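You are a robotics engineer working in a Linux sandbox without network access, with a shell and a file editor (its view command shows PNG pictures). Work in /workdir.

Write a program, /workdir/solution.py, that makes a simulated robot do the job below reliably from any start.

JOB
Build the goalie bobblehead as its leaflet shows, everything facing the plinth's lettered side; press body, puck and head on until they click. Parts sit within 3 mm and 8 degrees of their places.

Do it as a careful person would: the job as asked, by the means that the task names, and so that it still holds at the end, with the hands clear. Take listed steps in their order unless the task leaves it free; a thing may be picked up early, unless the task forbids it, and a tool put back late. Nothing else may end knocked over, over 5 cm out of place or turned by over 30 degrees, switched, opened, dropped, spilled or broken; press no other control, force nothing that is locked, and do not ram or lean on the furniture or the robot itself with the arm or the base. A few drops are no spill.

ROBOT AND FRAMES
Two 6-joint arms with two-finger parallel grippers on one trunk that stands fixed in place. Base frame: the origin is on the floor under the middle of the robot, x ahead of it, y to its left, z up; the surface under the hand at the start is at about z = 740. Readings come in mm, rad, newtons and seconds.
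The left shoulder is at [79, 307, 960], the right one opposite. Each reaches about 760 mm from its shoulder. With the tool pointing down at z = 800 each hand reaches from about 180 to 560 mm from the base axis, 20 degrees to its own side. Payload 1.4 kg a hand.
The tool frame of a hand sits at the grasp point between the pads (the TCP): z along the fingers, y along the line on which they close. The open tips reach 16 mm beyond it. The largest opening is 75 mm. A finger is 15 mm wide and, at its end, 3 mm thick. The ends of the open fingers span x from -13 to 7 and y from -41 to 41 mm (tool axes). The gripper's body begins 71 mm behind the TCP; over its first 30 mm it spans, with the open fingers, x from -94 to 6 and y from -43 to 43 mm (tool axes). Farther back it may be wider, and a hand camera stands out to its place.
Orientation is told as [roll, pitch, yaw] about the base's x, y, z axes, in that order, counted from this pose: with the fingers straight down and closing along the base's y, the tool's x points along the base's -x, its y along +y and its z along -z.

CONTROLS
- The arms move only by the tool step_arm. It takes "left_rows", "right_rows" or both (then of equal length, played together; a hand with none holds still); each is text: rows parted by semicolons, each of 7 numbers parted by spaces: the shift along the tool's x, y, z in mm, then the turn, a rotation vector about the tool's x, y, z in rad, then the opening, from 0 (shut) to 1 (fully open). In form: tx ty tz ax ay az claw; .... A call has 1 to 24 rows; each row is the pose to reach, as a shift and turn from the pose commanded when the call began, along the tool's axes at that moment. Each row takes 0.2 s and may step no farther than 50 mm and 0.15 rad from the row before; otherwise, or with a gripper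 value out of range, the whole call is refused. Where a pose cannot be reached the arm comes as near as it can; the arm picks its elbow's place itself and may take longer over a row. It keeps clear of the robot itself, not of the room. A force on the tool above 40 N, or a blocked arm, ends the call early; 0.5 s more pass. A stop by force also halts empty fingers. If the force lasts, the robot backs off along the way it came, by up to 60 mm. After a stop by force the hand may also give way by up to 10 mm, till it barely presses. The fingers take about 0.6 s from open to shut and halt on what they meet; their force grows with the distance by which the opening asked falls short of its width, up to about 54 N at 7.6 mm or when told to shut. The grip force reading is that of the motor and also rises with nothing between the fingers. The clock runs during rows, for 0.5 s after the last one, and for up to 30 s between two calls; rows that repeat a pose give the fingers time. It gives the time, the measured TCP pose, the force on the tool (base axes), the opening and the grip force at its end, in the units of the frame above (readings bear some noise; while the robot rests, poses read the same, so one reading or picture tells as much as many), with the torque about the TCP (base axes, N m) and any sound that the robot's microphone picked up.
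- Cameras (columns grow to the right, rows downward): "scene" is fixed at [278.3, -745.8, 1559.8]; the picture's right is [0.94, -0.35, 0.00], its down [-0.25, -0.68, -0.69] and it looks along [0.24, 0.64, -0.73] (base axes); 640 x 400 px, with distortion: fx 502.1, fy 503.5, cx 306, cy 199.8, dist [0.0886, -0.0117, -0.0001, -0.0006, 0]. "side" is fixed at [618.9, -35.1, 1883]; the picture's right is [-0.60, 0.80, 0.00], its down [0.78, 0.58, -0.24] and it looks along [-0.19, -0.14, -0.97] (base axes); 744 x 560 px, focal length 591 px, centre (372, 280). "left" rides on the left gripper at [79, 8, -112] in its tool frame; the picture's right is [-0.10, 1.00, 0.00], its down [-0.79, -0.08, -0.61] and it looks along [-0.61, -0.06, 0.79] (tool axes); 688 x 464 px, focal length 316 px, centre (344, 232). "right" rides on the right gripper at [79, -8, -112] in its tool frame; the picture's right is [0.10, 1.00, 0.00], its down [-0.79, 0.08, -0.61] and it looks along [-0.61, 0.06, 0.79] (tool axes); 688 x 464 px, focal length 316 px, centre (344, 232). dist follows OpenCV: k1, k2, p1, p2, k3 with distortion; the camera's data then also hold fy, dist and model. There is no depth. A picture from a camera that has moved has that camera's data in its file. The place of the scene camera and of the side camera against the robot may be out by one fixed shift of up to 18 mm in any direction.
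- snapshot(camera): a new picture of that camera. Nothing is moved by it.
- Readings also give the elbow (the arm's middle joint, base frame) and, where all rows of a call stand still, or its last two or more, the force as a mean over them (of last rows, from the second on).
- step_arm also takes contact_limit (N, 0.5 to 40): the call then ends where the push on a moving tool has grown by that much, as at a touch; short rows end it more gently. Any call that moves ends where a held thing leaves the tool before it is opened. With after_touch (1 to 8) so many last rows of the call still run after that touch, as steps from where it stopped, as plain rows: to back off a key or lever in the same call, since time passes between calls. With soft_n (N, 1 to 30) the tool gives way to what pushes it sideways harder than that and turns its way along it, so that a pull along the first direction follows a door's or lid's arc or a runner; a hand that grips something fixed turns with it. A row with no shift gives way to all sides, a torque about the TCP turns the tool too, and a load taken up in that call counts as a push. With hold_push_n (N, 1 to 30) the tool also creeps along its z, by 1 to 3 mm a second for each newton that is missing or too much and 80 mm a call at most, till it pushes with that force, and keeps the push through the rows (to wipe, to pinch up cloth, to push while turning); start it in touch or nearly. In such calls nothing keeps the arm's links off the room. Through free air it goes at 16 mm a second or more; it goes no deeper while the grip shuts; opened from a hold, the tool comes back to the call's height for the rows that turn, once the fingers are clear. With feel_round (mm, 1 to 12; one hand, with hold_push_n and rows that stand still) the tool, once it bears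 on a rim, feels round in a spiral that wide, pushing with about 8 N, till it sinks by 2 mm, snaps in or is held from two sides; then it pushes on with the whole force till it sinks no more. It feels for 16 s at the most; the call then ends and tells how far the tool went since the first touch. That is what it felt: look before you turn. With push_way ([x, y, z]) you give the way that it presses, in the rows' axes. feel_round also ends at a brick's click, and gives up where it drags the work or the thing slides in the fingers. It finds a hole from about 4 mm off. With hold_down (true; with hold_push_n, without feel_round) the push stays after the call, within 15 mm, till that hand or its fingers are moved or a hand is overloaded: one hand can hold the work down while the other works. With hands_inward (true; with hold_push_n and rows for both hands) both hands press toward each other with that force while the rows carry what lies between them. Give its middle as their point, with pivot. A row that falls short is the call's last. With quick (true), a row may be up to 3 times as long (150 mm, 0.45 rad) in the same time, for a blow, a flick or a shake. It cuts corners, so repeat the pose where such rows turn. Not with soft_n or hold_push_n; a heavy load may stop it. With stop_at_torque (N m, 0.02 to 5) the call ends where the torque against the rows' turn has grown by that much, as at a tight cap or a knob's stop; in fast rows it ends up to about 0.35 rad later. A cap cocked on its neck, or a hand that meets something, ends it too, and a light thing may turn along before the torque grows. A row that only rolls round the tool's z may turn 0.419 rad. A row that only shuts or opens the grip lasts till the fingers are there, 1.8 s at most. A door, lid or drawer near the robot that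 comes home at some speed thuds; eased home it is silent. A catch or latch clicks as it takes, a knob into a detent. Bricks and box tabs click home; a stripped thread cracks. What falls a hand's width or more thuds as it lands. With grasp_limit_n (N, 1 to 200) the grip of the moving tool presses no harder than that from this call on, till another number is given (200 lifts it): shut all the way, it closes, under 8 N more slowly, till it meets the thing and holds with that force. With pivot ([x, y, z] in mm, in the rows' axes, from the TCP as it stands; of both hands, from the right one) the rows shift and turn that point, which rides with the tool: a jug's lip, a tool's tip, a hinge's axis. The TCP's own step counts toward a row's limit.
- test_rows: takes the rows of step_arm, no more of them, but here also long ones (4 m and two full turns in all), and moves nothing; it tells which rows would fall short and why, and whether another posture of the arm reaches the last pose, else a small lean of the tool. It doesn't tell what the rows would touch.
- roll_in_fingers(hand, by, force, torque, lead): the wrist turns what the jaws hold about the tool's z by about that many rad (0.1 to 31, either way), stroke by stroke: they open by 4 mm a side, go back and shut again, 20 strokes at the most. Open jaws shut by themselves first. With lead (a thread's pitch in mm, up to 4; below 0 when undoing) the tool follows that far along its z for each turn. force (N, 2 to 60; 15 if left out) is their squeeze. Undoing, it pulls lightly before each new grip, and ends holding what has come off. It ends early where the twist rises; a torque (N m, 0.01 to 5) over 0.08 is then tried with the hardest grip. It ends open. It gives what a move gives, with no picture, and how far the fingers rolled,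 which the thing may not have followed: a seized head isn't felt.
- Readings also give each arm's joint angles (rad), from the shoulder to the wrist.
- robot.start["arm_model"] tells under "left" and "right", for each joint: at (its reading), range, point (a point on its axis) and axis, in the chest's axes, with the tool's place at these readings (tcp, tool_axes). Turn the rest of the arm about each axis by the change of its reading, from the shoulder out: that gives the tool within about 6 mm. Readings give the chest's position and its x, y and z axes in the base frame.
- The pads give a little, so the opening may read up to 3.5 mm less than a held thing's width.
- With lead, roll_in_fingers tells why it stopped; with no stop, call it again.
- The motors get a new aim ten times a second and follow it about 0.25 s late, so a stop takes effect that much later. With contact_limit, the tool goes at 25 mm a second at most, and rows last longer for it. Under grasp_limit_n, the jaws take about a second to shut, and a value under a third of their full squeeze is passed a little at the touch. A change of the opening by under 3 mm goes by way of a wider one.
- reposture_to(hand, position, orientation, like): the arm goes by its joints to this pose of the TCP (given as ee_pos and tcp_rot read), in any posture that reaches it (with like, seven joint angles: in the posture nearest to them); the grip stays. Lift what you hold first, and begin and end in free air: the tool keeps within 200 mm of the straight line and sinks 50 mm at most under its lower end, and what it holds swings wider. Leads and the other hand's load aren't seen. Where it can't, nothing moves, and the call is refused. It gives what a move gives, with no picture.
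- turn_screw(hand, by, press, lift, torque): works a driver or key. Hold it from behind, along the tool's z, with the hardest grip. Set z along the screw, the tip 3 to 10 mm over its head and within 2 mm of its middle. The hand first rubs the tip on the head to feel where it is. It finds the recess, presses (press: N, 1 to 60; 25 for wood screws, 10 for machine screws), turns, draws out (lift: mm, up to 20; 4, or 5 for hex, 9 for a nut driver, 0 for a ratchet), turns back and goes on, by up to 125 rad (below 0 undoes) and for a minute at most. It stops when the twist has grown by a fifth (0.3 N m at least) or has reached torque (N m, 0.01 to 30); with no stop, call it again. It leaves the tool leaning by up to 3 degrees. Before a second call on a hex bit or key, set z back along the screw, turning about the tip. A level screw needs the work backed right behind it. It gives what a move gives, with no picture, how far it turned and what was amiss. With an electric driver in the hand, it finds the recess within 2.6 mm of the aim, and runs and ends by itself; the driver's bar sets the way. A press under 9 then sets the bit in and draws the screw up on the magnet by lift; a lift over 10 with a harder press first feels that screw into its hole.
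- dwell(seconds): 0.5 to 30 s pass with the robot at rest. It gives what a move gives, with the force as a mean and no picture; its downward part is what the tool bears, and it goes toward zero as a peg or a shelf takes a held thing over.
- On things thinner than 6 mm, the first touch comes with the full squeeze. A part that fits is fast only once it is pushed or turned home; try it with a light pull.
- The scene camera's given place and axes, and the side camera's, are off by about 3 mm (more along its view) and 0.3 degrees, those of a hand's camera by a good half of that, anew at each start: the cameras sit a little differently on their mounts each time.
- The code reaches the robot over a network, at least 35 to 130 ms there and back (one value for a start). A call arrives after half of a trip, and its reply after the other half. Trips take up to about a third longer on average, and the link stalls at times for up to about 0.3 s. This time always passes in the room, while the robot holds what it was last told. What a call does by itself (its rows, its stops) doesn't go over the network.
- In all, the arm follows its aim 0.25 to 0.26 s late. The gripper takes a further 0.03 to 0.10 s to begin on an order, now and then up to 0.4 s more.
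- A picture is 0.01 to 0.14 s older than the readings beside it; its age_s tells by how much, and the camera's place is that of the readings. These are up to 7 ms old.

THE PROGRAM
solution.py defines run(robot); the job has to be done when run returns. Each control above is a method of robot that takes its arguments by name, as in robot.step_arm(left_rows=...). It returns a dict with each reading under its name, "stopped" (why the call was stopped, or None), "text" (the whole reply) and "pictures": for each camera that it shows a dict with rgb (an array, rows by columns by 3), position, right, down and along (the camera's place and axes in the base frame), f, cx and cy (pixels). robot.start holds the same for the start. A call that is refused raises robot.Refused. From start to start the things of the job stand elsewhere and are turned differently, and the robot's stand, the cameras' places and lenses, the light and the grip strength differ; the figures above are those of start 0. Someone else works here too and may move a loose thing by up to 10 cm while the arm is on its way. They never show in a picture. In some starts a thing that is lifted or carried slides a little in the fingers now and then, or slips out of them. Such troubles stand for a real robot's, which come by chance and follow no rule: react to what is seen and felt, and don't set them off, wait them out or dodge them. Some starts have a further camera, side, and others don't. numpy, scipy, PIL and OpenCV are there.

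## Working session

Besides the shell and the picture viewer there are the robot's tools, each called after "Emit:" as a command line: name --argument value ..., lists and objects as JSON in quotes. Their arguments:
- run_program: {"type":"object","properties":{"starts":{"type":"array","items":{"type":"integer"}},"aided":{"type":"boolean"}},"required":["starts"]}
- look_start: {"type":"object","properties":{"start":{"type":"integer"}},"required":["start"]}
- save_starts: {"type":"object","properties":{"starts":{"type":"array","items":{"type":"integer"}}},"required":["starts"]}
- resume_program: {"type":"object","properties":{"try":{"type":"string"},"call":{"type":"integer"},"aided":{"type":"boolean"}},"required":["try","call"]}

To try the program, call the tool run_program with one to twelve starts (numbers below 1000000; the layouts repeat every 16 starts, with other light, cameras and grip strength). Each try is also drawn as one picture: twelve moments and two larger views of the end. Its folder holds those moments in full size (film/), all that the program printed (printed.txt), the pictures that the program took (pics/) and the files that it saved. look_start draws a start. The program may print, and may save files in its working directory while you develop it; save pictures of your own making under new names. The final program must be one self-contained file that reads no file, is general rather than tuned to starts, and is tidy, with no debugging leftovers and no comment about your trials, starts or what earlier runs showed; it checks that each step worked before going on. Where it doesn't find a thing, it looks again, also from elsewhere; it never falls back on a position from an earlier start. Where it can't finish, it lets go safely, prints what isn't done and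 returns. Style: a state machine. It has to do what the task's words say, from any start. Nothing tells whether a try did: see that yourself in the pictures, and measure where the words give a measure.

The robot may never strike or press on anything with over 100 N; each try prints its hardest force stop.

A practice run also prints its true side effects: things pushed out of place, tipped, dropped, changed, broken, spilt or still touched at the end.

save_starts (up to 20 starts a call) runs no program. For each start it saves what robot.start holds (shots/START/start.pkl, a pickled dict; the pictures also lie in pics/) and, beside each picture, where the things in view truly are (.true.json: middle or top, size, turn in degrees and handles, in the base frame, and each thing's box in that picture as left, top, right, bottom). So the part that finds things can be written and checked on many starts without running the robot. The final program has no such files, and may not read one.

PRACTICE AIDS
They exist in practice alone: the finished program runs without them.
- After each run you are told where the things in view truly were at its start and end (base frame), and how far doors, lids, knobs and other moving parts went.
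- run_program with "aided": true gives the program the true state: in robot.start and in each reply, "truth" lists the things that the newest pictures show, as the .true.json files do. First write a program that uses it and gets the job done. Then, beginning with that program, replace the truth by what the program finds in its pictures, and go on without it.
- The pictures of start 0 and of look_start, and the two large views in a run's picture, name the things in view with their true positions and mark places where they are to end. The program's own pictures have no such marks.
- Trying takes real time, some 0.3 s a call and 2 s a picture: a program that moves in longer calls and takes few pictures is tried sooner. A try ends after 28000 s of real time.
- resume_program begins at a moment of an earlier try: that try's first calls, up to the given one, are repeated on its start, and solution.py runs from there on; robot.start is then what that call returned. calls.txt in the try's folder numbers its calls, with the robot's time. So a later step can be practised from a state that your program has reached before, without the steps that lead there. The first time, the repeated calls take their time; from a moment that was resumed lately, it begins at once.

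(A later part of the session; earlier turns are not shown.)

```bash
cd /workdir; ls; ls src dev runs; wc -l src/* dev/*; cat src/a_geo.py
```

```text
dev
pics
runs
shots
solution.py
src
start0
dev:
an1.py
an2.py
an3.py
an4.py
an5.py
an6.py
an7.py
an8.py
an9.py
base.py
fit_body.py
fit_head.py
fitdev.py
geo.py
grip.py
lib.py
models.py
mont.py
motion0.py
par.py
util.py
x1.py
x2.py

runs:
002_start7
003_start7
004_start7
005_start4
006_start14
006_start9
007_start21
007_start23
007_start30
008_start16
008_start31

src:
a_geo.py
c_vision.py
e_kin.py
f_belief.py
  201 src/a_geo.py
  232 src/c_vision.py
   90 src/e_kin.py
  122 src/f_belief.py
   12 dev/an1.py
   24 dev/an2.py
   14 dev/an3.py
   14 dev/an4.py
   22 dev/an5.py
   27 dev/an6.py
   19 dev/an7.py
   30 dev/an8.py
   32 dev/an9.py
   85 dev/base.py
   10 dev/fit_body.py
   10 dev/fit_head.py
   67 dev/fitdev.py
  129 dev/geo.py
   32 dev/grip.py
   70 dev/lib.py
   25 dev/models.py
   17 dev/mont.py
   58 dev/motion0.py
   38 dev/par.py
   21 dev/util.py
   43 dev/x1.py
   21 dev/x2.py
 1465 total
"""Builds the goalie bobblehead: backdrop, body, stick, puck and head, in the leaflet's order.

The hand cameras fit solid models of the parts to their pictures. A Kalman filter joins these
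fits with the arms' readings, so it knows the parts, the grips and the arms' own errors together.
A state machine plans a grip for each part, steers it over its seat by sight and presses it home.
Lengths are in mm, angles in rad. A part's x runs to its viewer's right, y to its back, z up.
"""
import copy
import itertools
from collections import namedtuple

import cv2
import numpy as np
from scipy.spatial.transform import Rotation

TABLE = 740.0
UP = np.array([0.0, 0.0, 1.0])


class Trouble(Exception):
    """A step did not work."""


# ---------------------------------------------------------------- poses

def unit(v):
    return v / np.maximum(np.linalg.norm(v, axis=-1, keepdims=True), 1e-12)


def shift(x=0.0, y=0.0, z=0.0):
    x, y, z = np.broadcast_arrays(x, y, z)
    T = np.tile(np.eye(4), x.shape + (1, 1))
    T[..., :3, 3] = np.stack([x, y, z], -1)
    return T


def turn(axis, angle):
    i, j = {'x': (1, 2), 'y': (2, 0), 'z': (0, 1)}[axis]
    T = np.tile(np.eye(4), np.shape(angle) + (1, 1))
    T[..., i, i] = T[..., j, j] = np.cos(angle)
    T[..., j, i] = np.sin(angle)
    T[..., i, j] = -np.sin(angle)
    return T


def pose(position, rotation):
    T = shift(*position)
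    T[:3, :3] = Rotation.from_matrix(rotation).as_matrix()
    return T


def inv(T):
    return np.linalg.inv(T)


def apply(T, points):
    return np.asarray(points, float) @ np.swapaxes(T[..., :3, :3], -1, -2) + (
        T[:3, 3] if T.ndim == 2 else T[..., None, :3, 3])


def twist(v):
    return pose(v[:3], Rotation.from_rotvec(v[3:]).as_matrix())


def untwist(T):
    return np.r_[T[:3, 3], Rotation.from_matrix(T[:3, :3]).as_rotvec()]


def adjoint(T):
    """Turns a small motion told in the frame T into the same motion told in T's parent frame."""
    R = T[:3, :3]
    return np.block([[R, np.cross(T[:3, 3], R.T).T], [np.zeros((3, 3)), R]])


def heading(T):
    return np.arctan2(T[..., 1, 0], T[..., 0, 0])


def wrap(angle):
    return (angle + np.pi) % (2 * np.pi) - np.pi


def stand(x, y, yaw):
    return shift(x, y, TABLE) @ turn('z', yaw)


FINGERS_DOWN = turn('y', np.pi)

# ---------------------------------------------------------------- solids

PURPLE, GREEN, WHITE, BLACK, GREY, ORANGE, WOOD, GLOSS, HOLE, STEEL = range(10)
Solid = namedtuple('Solid', 'round paint centre half axes')


def ball(paint, centre, radii):
    return [Solid(3, paint, centre, np.ones(3) * radii, np.eye(3))]


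def box(paint, centre, half, lean=0.0):
    return [Solid(0, paint, centre, half, turn('y', lean)[:3, :3])]


def rod(paint, a, b, radius):
    a, b = np.array(a, float), np.array(b, float)
    z = unit(b - a)
    x = unit(np.cross([0.31, 0.73, 0.11], z))
    half = (radius, radius, np.linalg.norm(b - a) / 2)
    return [Solid(2, paint, (a + b) / 2, half, np.c_[x, np.cross(z, x), z])]


class Shape:
    """A union of boxes, cylinders and ellipsoids, which are round along 0, 2 or 3 of their axes."""

    def __init__(self, solids):
        self.round, self.paint, self.centre, self.half, self.axes = map(np.array, zip(*solids))
        self.scale = self.axes * self.half[:, None, :]
        self.unscale = inv(self.scale)
        self.radius = np.where(self.round == 3, self.half.max(1), np.linalg.norm(self.half, axis=1))
        extent = np.abs(self.scale).sum(2)
        self.low, self.high = (self.centre - extent).min(0), (self.centre + extent).max(0)
        self.middle = (self.low + self.high) / 2
        self.corners = np.array(list(itertools.product(*zip(self.low, self.high))))

    def cast(self, eye, rays):
        """Each ray's nearest hit: how far along the ray (inf for none), which solid, which face."""
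        depth = np.full(len(rays), np.inf)
        solid, face = np.full(len(rays), -1), np.zeros(len(rays), int)
        to = self.centre - eye
        near = (to @ unit(rays).T) ** 2 > ((to ** 2).sum(1) - self.radius ** 2)[:, None]
        for i in np.flatnonzero(near.any(1)):
            k, m = np.flatnonzero(near[i]), self.round[i]
            o, d = self.unscale[i] @ -to[i], rays[k] @ self.unscale[i].T
            enter, leave = np.full(len(k), -np.inf), np.full(len(k), np.inf)
            side = np.zeros(len(k), int)
            with np.errstate(divide='ignore', invalid='ignore'):
                if m:
                    a, b = (d[:, :m] ** 2).sum(1), d[:, :m] @ o[:m]
                    root = np.sqrt(b * b - a * (o[:m] @ o[:m] - 1))
                    enter, leave = (-b - root) / a, (-b + root) / a
                for j in range(m, 3):
                    t = (-1 - o[j]) / d[:, j], (1 - o[j]) / d[:, j]
                    side[np.minimum(*t) > enter] = j + 1
                    enter, leave = np.maximum(enter, np.minimum(*t)), np.minimum(leave, np.maximum(*t))
                hit = (enter <= leave) & (enter > 0) & (enter < depth[k])
            depth[k[hit]], solid[k[hit]], face[k[hit]] = enter[hit], i, side[hit]
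        return depth, solid, face

    def rims(self, eye, step):
        """Points about `step` apart on each solid's rim as the eye sees it: places, tangents, solids."""
        pieces, axis = [], np.eye(3)

        def line(i, middle, half):
            n = int(2 * np.linalg.norm(half * self.half[i]) / step)
            t = (2 * np.arange(n)[:, None] + 1 - n) / max(n, 1)
            pieces.append((middle + t * half, np.tile(half, (n, 1)), np.full(n, i)))

        def ring(i, middle, x, y):
            n = max(6, int(np.pi * np.linalg.norm(np.array([x, y]) * self.half[i], axis=1).sum() / step))
            t = np.arange(n)[:, None] * 2 * np.pi / n
            pieces.append((middle + x * np.cos(t) + y * np.sin(t), y * np.cos(t) - x * np.sin(t), np.full(n, i)))

        for i, m in enumerate(self.round):
            o = self.unscale[i] @ (eye - self.centre[i])
            if m == 0:
                o[2] *= self.paint[i] != HOLE    # a slot's far rim is chamfered and shows no clear edge
                for j, a, b in itertools.product(range(3), (-1, 1), (-1, 1)):
                    if a * o[j - 1] > 1 or b * o[j - 2] > 1:
                        line(i, a * axis[j - 1] + b * axis[j - 2], axis[j])
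                continue
            o[m:] = 0
            square = max(o @ o, 1.0)
            x = np.sqrt(1 - 1 / square) * unit(np.cross(o, UP if m == 2 else [0.3, 0.5, 0.8]))
            if m == 3:
                ring(i, o / square, x, np.cross(unit(o), x))
                continue
            for side in (-1, 1):
                ring(i, side * UP, axis[0], axis[1])
                line(i, o / square + side * x, UP)
        place, tangent, solid = map(np.concatenate, zip(*pieces))
        scale = self.scale[solid]
        return (self.centre[solid] + np.einsum('nij,nj->ni', scale, place),
                unit(np.einsum('nij,nj->ni', scale, tangent)), solid)

    def distance(self, points, radii=0.0):
        """Signed gap between spheres and the surface; far off, their gap to the bounding box."""
        gap = np.linalg.norm(np.maximum(np.maximum(self.low - points, points - self.high), 0), axis=-1)
        near = gap - radii < 35
        p, least = points[near], np.inf
        for m, centre, half, axes in zip(self.round, self.centre, self.half, self.axes) if len(p) else ():
            v = (p - centre) @ axes + 1e-9
            if m == 3:
                k = np.linalg.norm(v / half, axis=1)
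                d = k * (k - 1) / np.linalg.norm(v / half ** 2, axis=1)
            else:
                v = np.c_[np.hypot(v[:, 0], v[:, 1]), np.abs(v[:, 2])] - half[1:] if m else np.abs(v) - half
                d = np.linalg.norm(np.maximum(v, 0), axis=1) + np.minimum(v.max(1), 0)
            least = np.minimum(least, d)
        gap[near] = least
        return gap - radii
```

```bash
cd /workdir; cat src/c_vision.py
```

```text
# ---------------------------------------------------------------- pictures

# Each paint is a blend of two Gaussians: mean and spread of warmth, purpleness and log brightness,
# all measured against the table. The last two rows are for the table and for everything else.
COLOURS = np.array([
    [(-.16, .24, -.6, .17, .10, .6), (-.32, .51, -.7, .12, .22, .5)],
    [(0.0, -.32, .1, .18, .14, .45), (.50, -.74, -.3, .25, .20, .4)],
    [(-.10, -.01, -.1, .10, .04, .4), (-.28, -.02, .6, .08, .03, .4)],
    [(-.35, .03, -.6, .09, .05, .55), (-.04, .08, -1.5, .18, .08, .6)],
    [(-.18, 0.0, -.3, .10, .03, .4), (-.36, -.01, .3, .09, .04, .4)],
    [(.33, -.05, -.3, .13, .04, .35), (.58, -.12, -.6, .13, .05, .4)],
    [(.35, -.09, -.2, .14, .04, .45), (.15, -.05, .2, .10, .03, .3)],
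    [(0.0, .17, -1.5, .18, .09, .5), (-.36, .08, -.2, .08, .08, .7)],
    [(-.38, .04, -.6, .07, .05, .8), (-.33, .17, -1.7, .12, .10, .7)],
    [(-.24, -.01, .3, .13, .03, .5), (-.24, .07, -.7, .12, .07, .6)],
    [(.02, 0.0, 0.0, .08, .025, .2), (.05, 0.0, -.2, .14, .035, .5)],
    [(-.25, -.02, .5, .14, .04, .5), (-.10, 0.0, -.4, .35, .25, .9)]], np.float32)
FINGER_HULLS = np.array([
    [(7, 0, 16), (7, 3, 16), (-2, 0, 16), (-14, 0, 1), (-55, 1, -35), (7, 26, -48), (3, 27, -70), (3, 1, -70)],
    [(-55, 1, -35), (-94, 1, -44), (-94, 1, -70), (3, 1, -70), (3, 27, -70), (3, 27, -58), (3, 1, -58), (-55, 20, -50)]])
FINGER_RIM = np.array([(-42, 1.8, -24), (-14, -0.8, 1), (-2, -0.65, 14.1), (7, -0.3, 14.1), (7, 2.3, 14.1),
                       (7, 7.0, -12.2), (7, 19.5, -42)])
PALM_HULL = np.array(list(itertools.product((6, -94), (-46, 46), (-56, -120))))
Outline = namedtuple('Outline', 'points uv normal paints')


def sample(image, uv):
    uv = np.asarray(uv, np.float32)
    return cv2.remap(image, uv[..., 0], uv[..., 1], cv2.INTER_LINEAR, borderMode=cv2.BORDER_REPLICATE)


def blur(image, sigma):
    return cv2.GaussianBlur(image, (0, 0), sigma)


def contrast(a, b):
    """The step between two colours, with a change of hue counting threefold, and that per brightness."""
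    mean, step = (a + b) / 2, b - a
    along = (step * unit(mean + 5)).sum(-1)
    size = np.sqrt(np.maximum(9 * (step ** 2).sum(-1) - 8 * along ** 2, 0))
    return size, size / (mean.mean(-1) + 12)


def paint_odds(colour):
    """For each paint, the chance that a pixel shows it and not the background; last, that it is the table."""
    mean, spread = COLOURS[..., :3].reshape(-1, 3), COLOURS[..., 3:].reshape(-1, 3)
    square = colour ** 2 @ spread.T ** -2 - 2 * colour @ (mean / spread ** 2).T + ((mean / spread) ** 2).sum(1)
    density = np.exp(-0.5 * np.minimum(square, 60)) / spread.prod(1)
    density = density[..., ::2] + density[..., 1::2]
    table, other = 0.7 * density[..., -2:-1], 0.3 * density[..., -1:] + 0.01
    return np.concatenate([density[..., :-2] / (density[..., :-2] + table + other), table / (table + other)], -1)


class View:
    """A picture, its colours measured against the table's, and where the hand is not in the way."""

    def __init__(self, picture, table_tint=None):
        self.rgb = picture['rgb'].astype(np.float32)
        self.f, self.centre = picture['f'], np.array([picture['cx'], picture['cy']]) - 0.5
        self.clear = np.ones(self.rgb.shape[:2], np.float32)
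        colour = np.log(blur(self.rgb, 0.8) + 3) @ np.float32([[.57, .82, .333], [.25, -1.39, .333], [-.82, .57, .333]])
        tint = colour[::4, ::4, :2].reshape(-1, 2)
        self.tint, spread = ((0.6, 0.09), 0.25) if table_tint is None else (table_tint, 0.1)
        for spread in (spread, 0.12, 0.08):
            weight = np.exp(-0.5 * ((tint - self.tint) ** 2).sum(1) / spread ** 2)
            self.tint = (weight @ tint + 300 * np.array(self.tint)) / (weight.sum() + 300)
        colour[..., :2] -= self.tint
        wood = np.exp(-0.5 * (colour[::8, ::8, :2] ** 2).sum(-1) / 0.08 ** 2) + 1e-4
        colour[..., 2] -= cv2.resize(blur(wood * colour[::8, ::8, 2], 8) / blur(wood, 8), self.size)
        self.colour = colour

    @property
    def size(self):
        return self.rgb.shape[1::-1]

    def pixels(self, step=1):
        return np.dstack(np.meshgrid(*(np.arange(0, n, step) for n in self.size)))

    def project(self, points):
        return points[..., :2] / np.maximum(points[..., 2:], 1) * self.f + self.centre

    def rays(self, uv):
        return np.c_[(uv - self.centre) / self.f, np.ones(len(uv))]

    def shows(self, uv):
        inside = ((uv >= 2) & (uv < np.array(self.size) - 3)).all(-1)
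        x, y = (uv * inside[..., None]).round().astype(int).T
        return inside & (self.clear[y, x].T > 0.5)

    def hide_hand(self, mount, opening):
        fingers = [(hull + [0, opening / 2, 0]) * [1, side, 1] for hull in FINGER_HULLS for side in (-1, 1)]
        for hull in [PALM_HULL, *fingers]:
            corners = self.project(apply(inv(mount), hull)).round().astype(np.int32)
            cv2.fillConvexPoly(self.clear, cv2.convexHull(corners), 0)
        self.clear = cv2.erode(self.clear, np.ones((5, 5), np.uint8))

    def window(self, middle, half, zoom):
        """The square round a pixel, made smaller by the factor zoom."""
        part, n = copy.copy(self), int(half / zoom) + 1
        part.f, part.centre = self.f / zoom, (self.centre - middle) / zoom + n
        to_part = np.c_[np.eye(2) / zoom, n - middle / zoom]
        for name, soften, border in (('rgb', 0.6, 1), ('colour', 0.3, 1), ('clear', 0.01, 0)):
            image = blur(getattr(self, name), soften * zoom)
            setattr(part, name, cv2.warpAffine(image, to_part, (2 * n + 1, 2 * n + 1), borderMode=border))
        return part


def cast(scene, rays):
    """Nearest hits of a camera's rays in a list of (shape, pose): depth, which shape, solid, face, paint."""
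    depth, hits = np.full(len(rays), np.inf), np.full((4, len(rays)), -1)
    for i, (shape, T) in enumerate(scene):
        d, solid, face = shape.cast(-T[:3, 3] @ T[:3, :3], rays @ T[:3, :3])
        k = d < depth
        depth[k], hits[:, k] = d[k], np.array([np.full(len(d), i), solid, face, shape.paint[solid]])[:, k]
    return depth, *hits


def normals(view, T, points, tangent):
    return unit(view.project(apply(T, points + 0.01 * tangent)) - view.project(apply(T, points)))[:, ::-1] * [1, -1]


def outline(view, scene, index, spacing=2.5):
    """The visible edges of one shape of a scene, with the paints on their two sides (-1: unknown)."""
    shape, T = scene[index]
    eye = inv(T)[:3, 3]
    points, tangent, solid = shape.rims(eye, spacing * np.linalg.norm(eye - shape.middle) / view.f)
    seen = apply(T, points)
    uv, normal = view.project(seen), normals(view, T, points, tangent)
    k = np.flatnonzero(view.shows(uv) & (seen[:, 2] > 20))
    k = k[cast(scene, view.rays(uv[k]))[0] > seen[k, 2] - 0.4]
    sides = view.rays(np.r_[uv[k] - 0.7 * normal[k], uv[k] + 0.7 * normal[k]])
    _, owner, hit, face, paint = (a.reshape(2, -1) for a in cast(scene, sides))
    own = (owner == index) & (hit == solid[k])
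    keep = own.any(0) & ((paint[0] != paint[1]) | (owner[0] != owner[1]) | (own.all(0) & (face[0] != face[1])))
    k = k[keep]
    return Outline(points[k], uv[k], normal[k], paint[:, keep].T)


def match(view, edges, sigma):
    """How far along its normal each edge lies in the picture, and how well it shows (0 to 1)."""
    t = np.arange(-int(2.5 * sigma) - 3, int(2.5 * sigma) + 3.1, 0.5)
    uv = edges.uv[:, None] + t[:, None] * edges.normal[:, None]
    rgb, odds = sample(view.rgb, uv), paint_odds(sample(view.colour, uv))
    strength, size = contrast(rgb[:, :-4], rgb[:, 4:])[1], contrast(rgb[:, :-4] ** 1.5, rgb[:, 4:] ** 1.5)[0]
    left, mid, right, t, each = size[:, :-2], size[:, 1:-1], size[:, 2:], t[3:-3], np.arange(len(uv))
    merit = ((mid >= left) & (mid > right)) * (strength / (strength + 0.2))[:, 1:-1]
    first, second = (odds[each, :, paint] * (paint >= 0)[:, None] for paint in edges.paints.T)
    change = (first - second)[:, :-6] - (first - second)[:, 6:]
    best = each, (merit * np.exp(1.5 * change.clip(-1, 1) - 0.5 * (t / sigma) ** 2)).argmax(1)
    vertex = (left - right)[best] / (2 * (left - 2 * mid + right)[best] - 1e-6)
    return t[best[1]] + 0.5 * np.clip(vertex, -0.5, 0.5), merit[best]


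def pixel_jacobian(view, T, points, normal):
    """How edge points move along their normals in the picture when their shape moves in its own axes."""
    seen, normal = apply(T, points), np.broadcast_to(normal, (len(points), 2))
    pull = np.c_[normal, -(normal * seen[:, :2] / seen[:, 2:]).sum(1)] * view.f / seen[:, 2:] @ T[:3, :3]
    return np.c_[pull, np.cross(points, pull)]


class Finder:
    """Searches the piece of a picture where a group of shapes may be, by colours and edges together."""
    PAINTS = len(COLOURS) - 1

    def __init__(self, view, group, spread, others=()):
        self.spread, self.random = spread + 1e-8 * np.eye(6), np.random.default_rng(0)
        points = np.vstack([apply(T, shape.corners) for shape, T in group])
        uv = view.project(points).clip(-40, np.array(view.size) + 40)
        centre, radius = (uv.min(0) + uv.max(0)) / 2, np.ptp(uv, axis=0).max() / 2
        J = self.flow(view, group[0][1], points.mean(0, keepdims=True))[0]
        doubt = min(np.sqrt(np.diag(J @ spread @ J.T).max()), 150)
        zoom = max(1, radius / 55, doubt / 25)
        self.view = view.window(centre, radius + 3 * doubt + 8 * zoom, zoom)
        pixels = self.view.pixels()
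        hidden = cast(others, self.view.rays(pixels.reshape(-1, 2)))[0] < points[:, 2].mean()
        self.clear = self.view.clear * ~hidden.reshape(pixels.shape[:2])
        self.view.clear = np.ones_like(self.clear)
        steps = [1.3 * np.array([np.cos(a), np.sin(a)]) for a in np.arange(8) * np.pi / 8]
        edge = np.dstack([contrast(*(sample(self.view.rgb, pixels + s * step) for s in (-1, 1)))[1] for step in steps])
        edge = edge / (edge + 0.25)
        cues = np.dstack([2 * paint_odds(self.view.colour) - 1, 2 * edge - 1.4 * np.roll(edge, 4, axis=2) - 0.2])
        self.cues = [blur(cues * self.clear[..., None], sigma) for sigma in (2.2, 1.2, 0.7, 0.3)]

    @staticmethod
    def flow(view, T, points):
        return np.stack([pixel_jacobian(view, T, apply(inv(T), points), axis) for axis in np.eye(2)], 1)

    def template(self, group):
        """The cues that the group should show, as rows of point, pixel, cue and weight."""
        edges = [outline(self.view, group, i) for i in range(len(group))]
        points = np.vstack([apply(T, e.points) for (_, T), e in zip(group, edges)])
        _, uv, normal, paints = map(np.concatenate, zip(*edges))
        way = (np.arctan2(normal[:, 1], normal[:, 0]) * 8 / np.pi).round() % 8
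        outward = normal * np.where(paints[:, :1] < 0, -2.5, 2.5)
        pixels = self.random.uniform(uv.min(0), uv.max(0), (700, 2)) if len(uv) else uv
        depth, *_, paint = cast(group, self.view.rays(pixels))
        kinds = ((np.c_[points, uv, self.PAINTS + way], 0.5),
                 (np.c_[points, uv + outward, paints.max(1)][paints.min(1) < 0], -0.2),
                 (np.c_[self.view.rays(pixels) * depth.clip(0, 1e4)[:, None], pixels, paint][paint >= 0], 0.3))
        kinds = [(self.random.permutation(rows)[:160], weight) for rows, weight in kinds]
        return np.vstack([np.c_[rows, np.full(len(rows), weight / max(len(rows), 8))] for rows, weight in kinds])

    def search(self, group, draws=2000):
        """Shifts the group within its doubt. Returns the best score, the first shape's pose, the share in view."""
        rows, T = self.template(group), group[0][1]
        if len(rows) < 20:
            return 0.0, T, 0.0
        root = np.linalg.cholesky(self.spread)
        flow = (self.flow(self.view, T, rows[:, :3]) @ root).reshape(-1, 6)
        z = 1.3 * self.random.standard_normal((draws, 6))
        for cues, reach in zip(self.cues, (2.0, 1.0, 0.5, 0.5)):
            uv = rows[:, 3:5] + (z @ flow.T).reshape(len(z), -1, 2)
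            x, y = (uv + 0.5).clip(0, len(cues) - 1).astype(int).transpose(2, 0, 1)
            score = cues[y, x, rows[:, 5].astype(int)] @ rows[:, 6] - 0.002 * (z ** 2).sum(1)
            order = np.argsort(-score)[:int(10 * reach)]
            best, jitter = z[order[0]], np.linalg.cholesky(inv(np.eye(6) + flow.T @ flow / len(rows) / reach ** 2))
            z = np.r_[z[order], self.random.choice(z[order], draws // 3) + self.random.normal(size=(draws // 3, 6)) @ jitter.T]
        return score.max(), T @ twist(root @ best), self.clear[y[order[0]], x[order[0]]].mean()


def finger_outline(view, T, opening):
    """The silhouettes of the two fingers, for a hand whose pose before the camera is T."""
    pieces = []
    for side in (-1, 1):
        rim = (FINGER_RIM + [0, opening / 2, 0]) * [1, side, 1]
        for a, b in zip(rim, rim[1:]):
            t = np.linspace(0, 1, int(np.linalg.norm(b - a) / 1.6) + 2)[1:-1, None]
            pieces.append((a + t * (b - a), (b - a) * np.ones_like(t), np.tile([BLACK, -1][::side], t.shape)))
    points, tangent, paints = map(np.vstack, zip(*pieces))
    return Outline(points, view.project(apply(T, points)), normals(view, T, points, tangent), paints)
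```

```bash
cd /workdir; cat src/e_kin.py; cat src/f_belief.py
```

```text
# ---------------------------------------------------------------- the arms' build

def beads(a, b, first, last=None):
    """A row of overlapping spheres (x, y, z, radius) whose radius runs from first to last."""
    a, b = np.r_[a, first], np.r_[b, last or first]
    spheres, t = [b], 0.0
    while t < 1:
        spheres.append(a + t * (b - a))
        t += max(1.2 * spheres[-1][3], 3.0) / np.linalg.norm(b[:3] - a[:3])
    return np.array(spheres)


WIDEST = 75.0
FINGER = np.vstack([
    beads((5, 1.5, 14.5), (-7, 14, -58), 1.5, 13.5), beads((2, 1.5, 14.5), (-30, 14, -58), 1.5, 13.5),
    beads((-8, 2.5, 3), (-55, 14, -58), 2.5, 13.5), beads((-1, 1.5, 14.5), (-52, 7, -35), 1.5, 6),
    beads((-52, 7, -38), (-86, 10, -52), 7, 8), beads((-7, 14, -58), (-81, 14, -58), 13.5)])
PALM = np.vstack(
    [beads((x, -30, -71), (x, 30, -71), 14) for x in (-7, -25, -44, -63, -81)]
    + [beads((-45, 0, -105), (-45, 0, -175), 33), beads((-15, 0, -125), (80, 0, -125), 9),
       beads((85, -8, -122), (85, 8, -122), 17)])


def hand_spheres(opening):
    finger = FINGER + [0, opening / 2, 0, 0]
    return np.vstack([finger, finger * [1, -1, 1, 1], PALM])


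class Linkage:
    """An arm's kinematics. Joints: azimuth, shoulder, elbow, wrist pitch, wrist yaw, roll."""
    SHOULDER, UPPER, FORE, CRANK, WRIST, OFFSET, TOOL = 20.0, 264.0, 252.24, 0.24017, 74.0, 44.0, 166.3
    LOW = np.array([-2.0, -1.0, 0.1, -1.53, -1.35, -2.05])
    HIGH = np.array([2.0, 2.05, 2.85, 1.53, 1.35, 2.05])

    def __init__(self, base):
        self.base = np.array(base, float)

    def frames(self, q):
        """The frames of the six joints and of the tool."""
        q = np.moveaxis(np.asarray(q, float), -1, 0)
        chain = [shift(*self.base) @ turn('z', q[0]),
                 shift(x=self.SHOULDER) @ turn('y', q[1]),
                 shift(z=self.UPPER) @ turn('y', q[2] - self.CRANK),
                 shift(z=self.FORE) @ turn('y', q[3] + self.CRANK),
                 shift(z=self.WRIST) @ turn('x', q[4]),
                 turn('z', q[5]),
                 shift(self.OFFSET, 0, self.TOOL)]
        return list(itertools.accumulate(chain, np.matmul))

    def forward(self, q):
        return self.frames(q)[-1]

    def jacobian(self, q):
        """The tool's motion, in its own axes, for a turn of each joint."""
        frames = self.frames(q)
        back = inv(frames[-1])
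        return np.array([adjoint(back @ T)[:, 3 + axis] for T, axis in zip(frames, (2, 1, 1, 1, 0, 2))]).T

    def inverse(self, T):
        """Joints for tool poses, and how far they keep from their limits (negative: out of reach)."""
        wrist = (T @ [-self.OFFSET, 0, -self.TOOL, 1])[..., :3] - self.base
        azimuth = np.arctan2(wrist[..., 1], wrist[..., 0])
        R = turn('z', -azimuth) @ T
        pitch = np.arctan2(R[..., 0, 2], R[..., 2, 2]) % (2 * np.pi)
        out = np.hypot(wrist[..., 0], wrist[..., 1]) - self.SHOULDER - self.WRIST * np.sin(pitch)
        rise = wrist[..., 2] - self.WRIST * np.cos(pitch)
        cosine = (out ** 2 + rise ** 2 - self.UPPER ** 2 - self.FORE ** 2) / (2 * self.UPPER * self.FORE)
        bend = np.arccos(np.clip(cosine, -1, 1))
        shoulder = np.arctan2(out, rise) - np.arctan2(self.FORE * np.sin(bend), self.UPPER + self.FORE * np.cos(bend))
        elbow = bend + self.CRANK
        q = np.stack([azimuth, shoulder, elbow, pitch - shoulder - elbow,
                      -np.arcsin(np.clip(R[..., 1, 2], -1, 1)), np.arctan2(R[..., 1, 0], R[..., 1, 1])], -1)
        return q, np.minimum(np.minimum(q - self.LOW, self.HIGH - q).min(-1), np.where(cosine < 1, bend - 0.15, -1))

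    def spheres(self, q, opening):
        """Centres (postures x spheres x 3) and radii of spheres that fill the arm and hand."""
        frames = self.frames(q)
        parts = ((frames[1], beads((0, 0, 90), (0, 0, self.UPPER), 42)),
                 (frames[2], beads((0, 0, 40), (0, 0, self.FORE), 42)),
                 (frames[3], beads((-60, 0, 30), (-60, 0, self.WRIST), 35)),
                 (frames[6], hand_spheres(opening)))
        return (np.concatenate([apply(T, s[:, :3]) for T, s in parts], -2),
                np.concatenate([s[:, 3] for _, s in parts]))


def read_pose(reply, side):
    roll, pitch, yaw = reply[side + '_tcp_rot']
    return shift(*reply[side + '_ee_pos']) @ turn('z', yaw) @ turn('y', pitch) @ turn('x', roll) @ FINGERS_DOWN



# ---------------------------------------------------------------- what is believed to be where

SIDES = {'left': 1, 'right': -1}
MOUNT = {side: shift(79.2, 7.8 * s, -112.3) @ turn('z', np.radians(90 + 5.57 * s)) @ turn('x', np.radians(-37.77))
         for side, s in SIDES.items()}
FREE = 1e4


def doubt(across, up, tilt, yaw):
    return np.array([across, across, up, tilt, tilt, yaw])


class Belief:
    """A Kalman filter over a tree of frames: arm, hand and camera of each side, and the things.

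    A frame's six unknowns are a small motion in its own axes; an arm's are the errors of its joints.
    The hand's frame holds what those errors do not explain, which fades as the arm moves on.
    """
    JOINT_DOUBT = np.array([0.025, 0.012, 0.012, 0.015, 0.025, 0.025])
    HAND_DOUBT = doubt(1.2, 1.2, 0.006, 0.006)

    def __init__(self, linkages):
        names = [side + end for side in SIDES for end in (' arm', '', ' camera')] + list(SHAPES)
        self.block = {name: slice(6 * i, 6 * i + 6) for i, name in enumerate(names)}
        self.P, self.total = np.zeros((6 * len(names),) * 2), np.zeros(6 * len(names))
        self.linkage, self.readings, self.errors, self.parent, self.local = linkages, {}, {}, {}, {}
        for side in SIDES:
            self.readings[side], self.errors[side] = np.zeros((2, 6))
            self.loosen(side + ' arm', self.JOINT_DOUBT)
            self.put(side, side + ' arm', np.eye(4), self.HAND_DOUBT)
            self.put(side + ' camera', side, MOUNT[side], doubt(1.3, 2.2, 0.004, 0.004))

    def locate(self, name):
        """A frame's pose in the world, and how it moves in its own axes with each unknown."""
        motion = np.zeros((6, len(self.P)))
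        if name == 'world':
            return np.eye(4), motion
        if name.endswith(' arm'):
            side = name.split()[0]
            linkage, q = self.linkage[side], self.readings[side] + self.errors[side]
            motion[:, self.block[name]] = linkage.jacobian(q)
            return linkage.forward(q), motion
        T, above = self.locate(self.parent[name])
        motion[:, self.block[name]] = np.eye(6)
        return T @ self.local[name], motion + adjoint(inv(self.local[name])) @ above

    def between(self, base, name):
        (A, a), (B, b) = self.locate(base), self.locate(name)
        return inv(A) @ B, b - adjoint(inv(B) @ A) @ a

    def pose(self, name, base='world'):
        return self.between(base, name)[0]

    def spread(self, name, base):
        motion = self.between(base, name)[1]
        return motion @ self.P @ motion.T

    def scene(self, base, names):
        return [(SHAPES[name], self.pose(name, base)) for name in names]

    def loosen(self, name, sigma):
        self.P[self.block[name], self.block[name]] += np.diag(np.square(sigma))

    def put(self, name, parent, T, sigma):
        self.parent[name], self.local[name] = parent, T
        self.P[self.block[name]] = self.P[:, self.block[name]] = 0
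        self.loosen(name, sigma)

    def attach(self, name, parent):
        change = np.eye(len(self.P))
        self.local[name], change[self.block[name]] = self.between(parent, name)
        self.parent[name], self.P = parent, change @ self.P @ change.T

    def arm_moved(self, side, joints):
        keep = np.exp(-np.abs(joints - self.readings[side]).sum() / 1.5 - 0.01)
        self.readings[side], self.local[side] = joints, twist(keep * untwist(self.local[side]))
        self.P[self.block[side]] *= keep
        self.P[:, self.block[side]] *= keep
        self.loosen(side, self.HAND_DOUBT * np.sqrt(1 - keep ** 2))

    def moved(self, x):
        other = copy.copy(self)
        other.P, other.total, other.parent, other.readings = self.P.copy(), self.total + x, dict(self.parent), dict(self.readings)
        other.errors = {side: q + x[self.block[side + ' arm']] for side, q in self.errors.items()}
        other.local = {name: T @ twist(x[self.block[name]]) for name, T in self.local.items()}
        return other

    def weigh(self, A, weight, miss):
        """The most likely unknowns x and their covariance, given that A x should come to miss."""
        P = np.linalg.solve(np.eye(len(self.P)) + self.P @ (A.T * weight) @ A, self.P)
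        return P @ (A.T * weight) @ miss, (P + P.T) / 2

    def told(self, name, base, T, sigma):
        """The belief after learning a frame's pose against another, to sigma along its own axes."""
        now, A = self.between(base, name)
        x, P = self.weigh(A, 1 / np.square(sigma), untwist(inv(now) @ T))
        other = self.moved(x)
        other.P = P
        return other

    def fitted(self, view, camera, outlines, guess, sigmas):
        """The belief after laying outlines on a picture's edges, and the share of each that lies on one."""
        x, P, shares = guess.total - self.total, self.P, {}
        for sigma in sigmas:
            trial, rows = self.moved(x), {}
            for name, edges in outlines(trial).items():
                if len(edges.uv) > 8:
                    T, motion = trial.between(camera, name)
                    miss, merit = match(view, edges, sigma)
                    A = pixel_jacobian(view, T, edges.points, edges.normal) @ motion
                    rows[name] = A, miss + A @ x, merit * min(1, 60 / len(miss)) * 2.0, merit
            if not rows:
                break
            A, miss, weight, _ = map(np.concatenate, zip(*rows.values()))
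            for _ in range(4):
                x, P = self.weigh(A, weight / (1 + ((miss - A @ x) / (0.5 * sigma)) ** 2), miss)
            shares = {name: np.mean((np.abs(miss - A @ x) < 0.8) & (merit > 0.1)) for name, (A, miss, _, merit) in rows.items()}
        other = self.moved(x)
        other.P = P
        return other, shares
```

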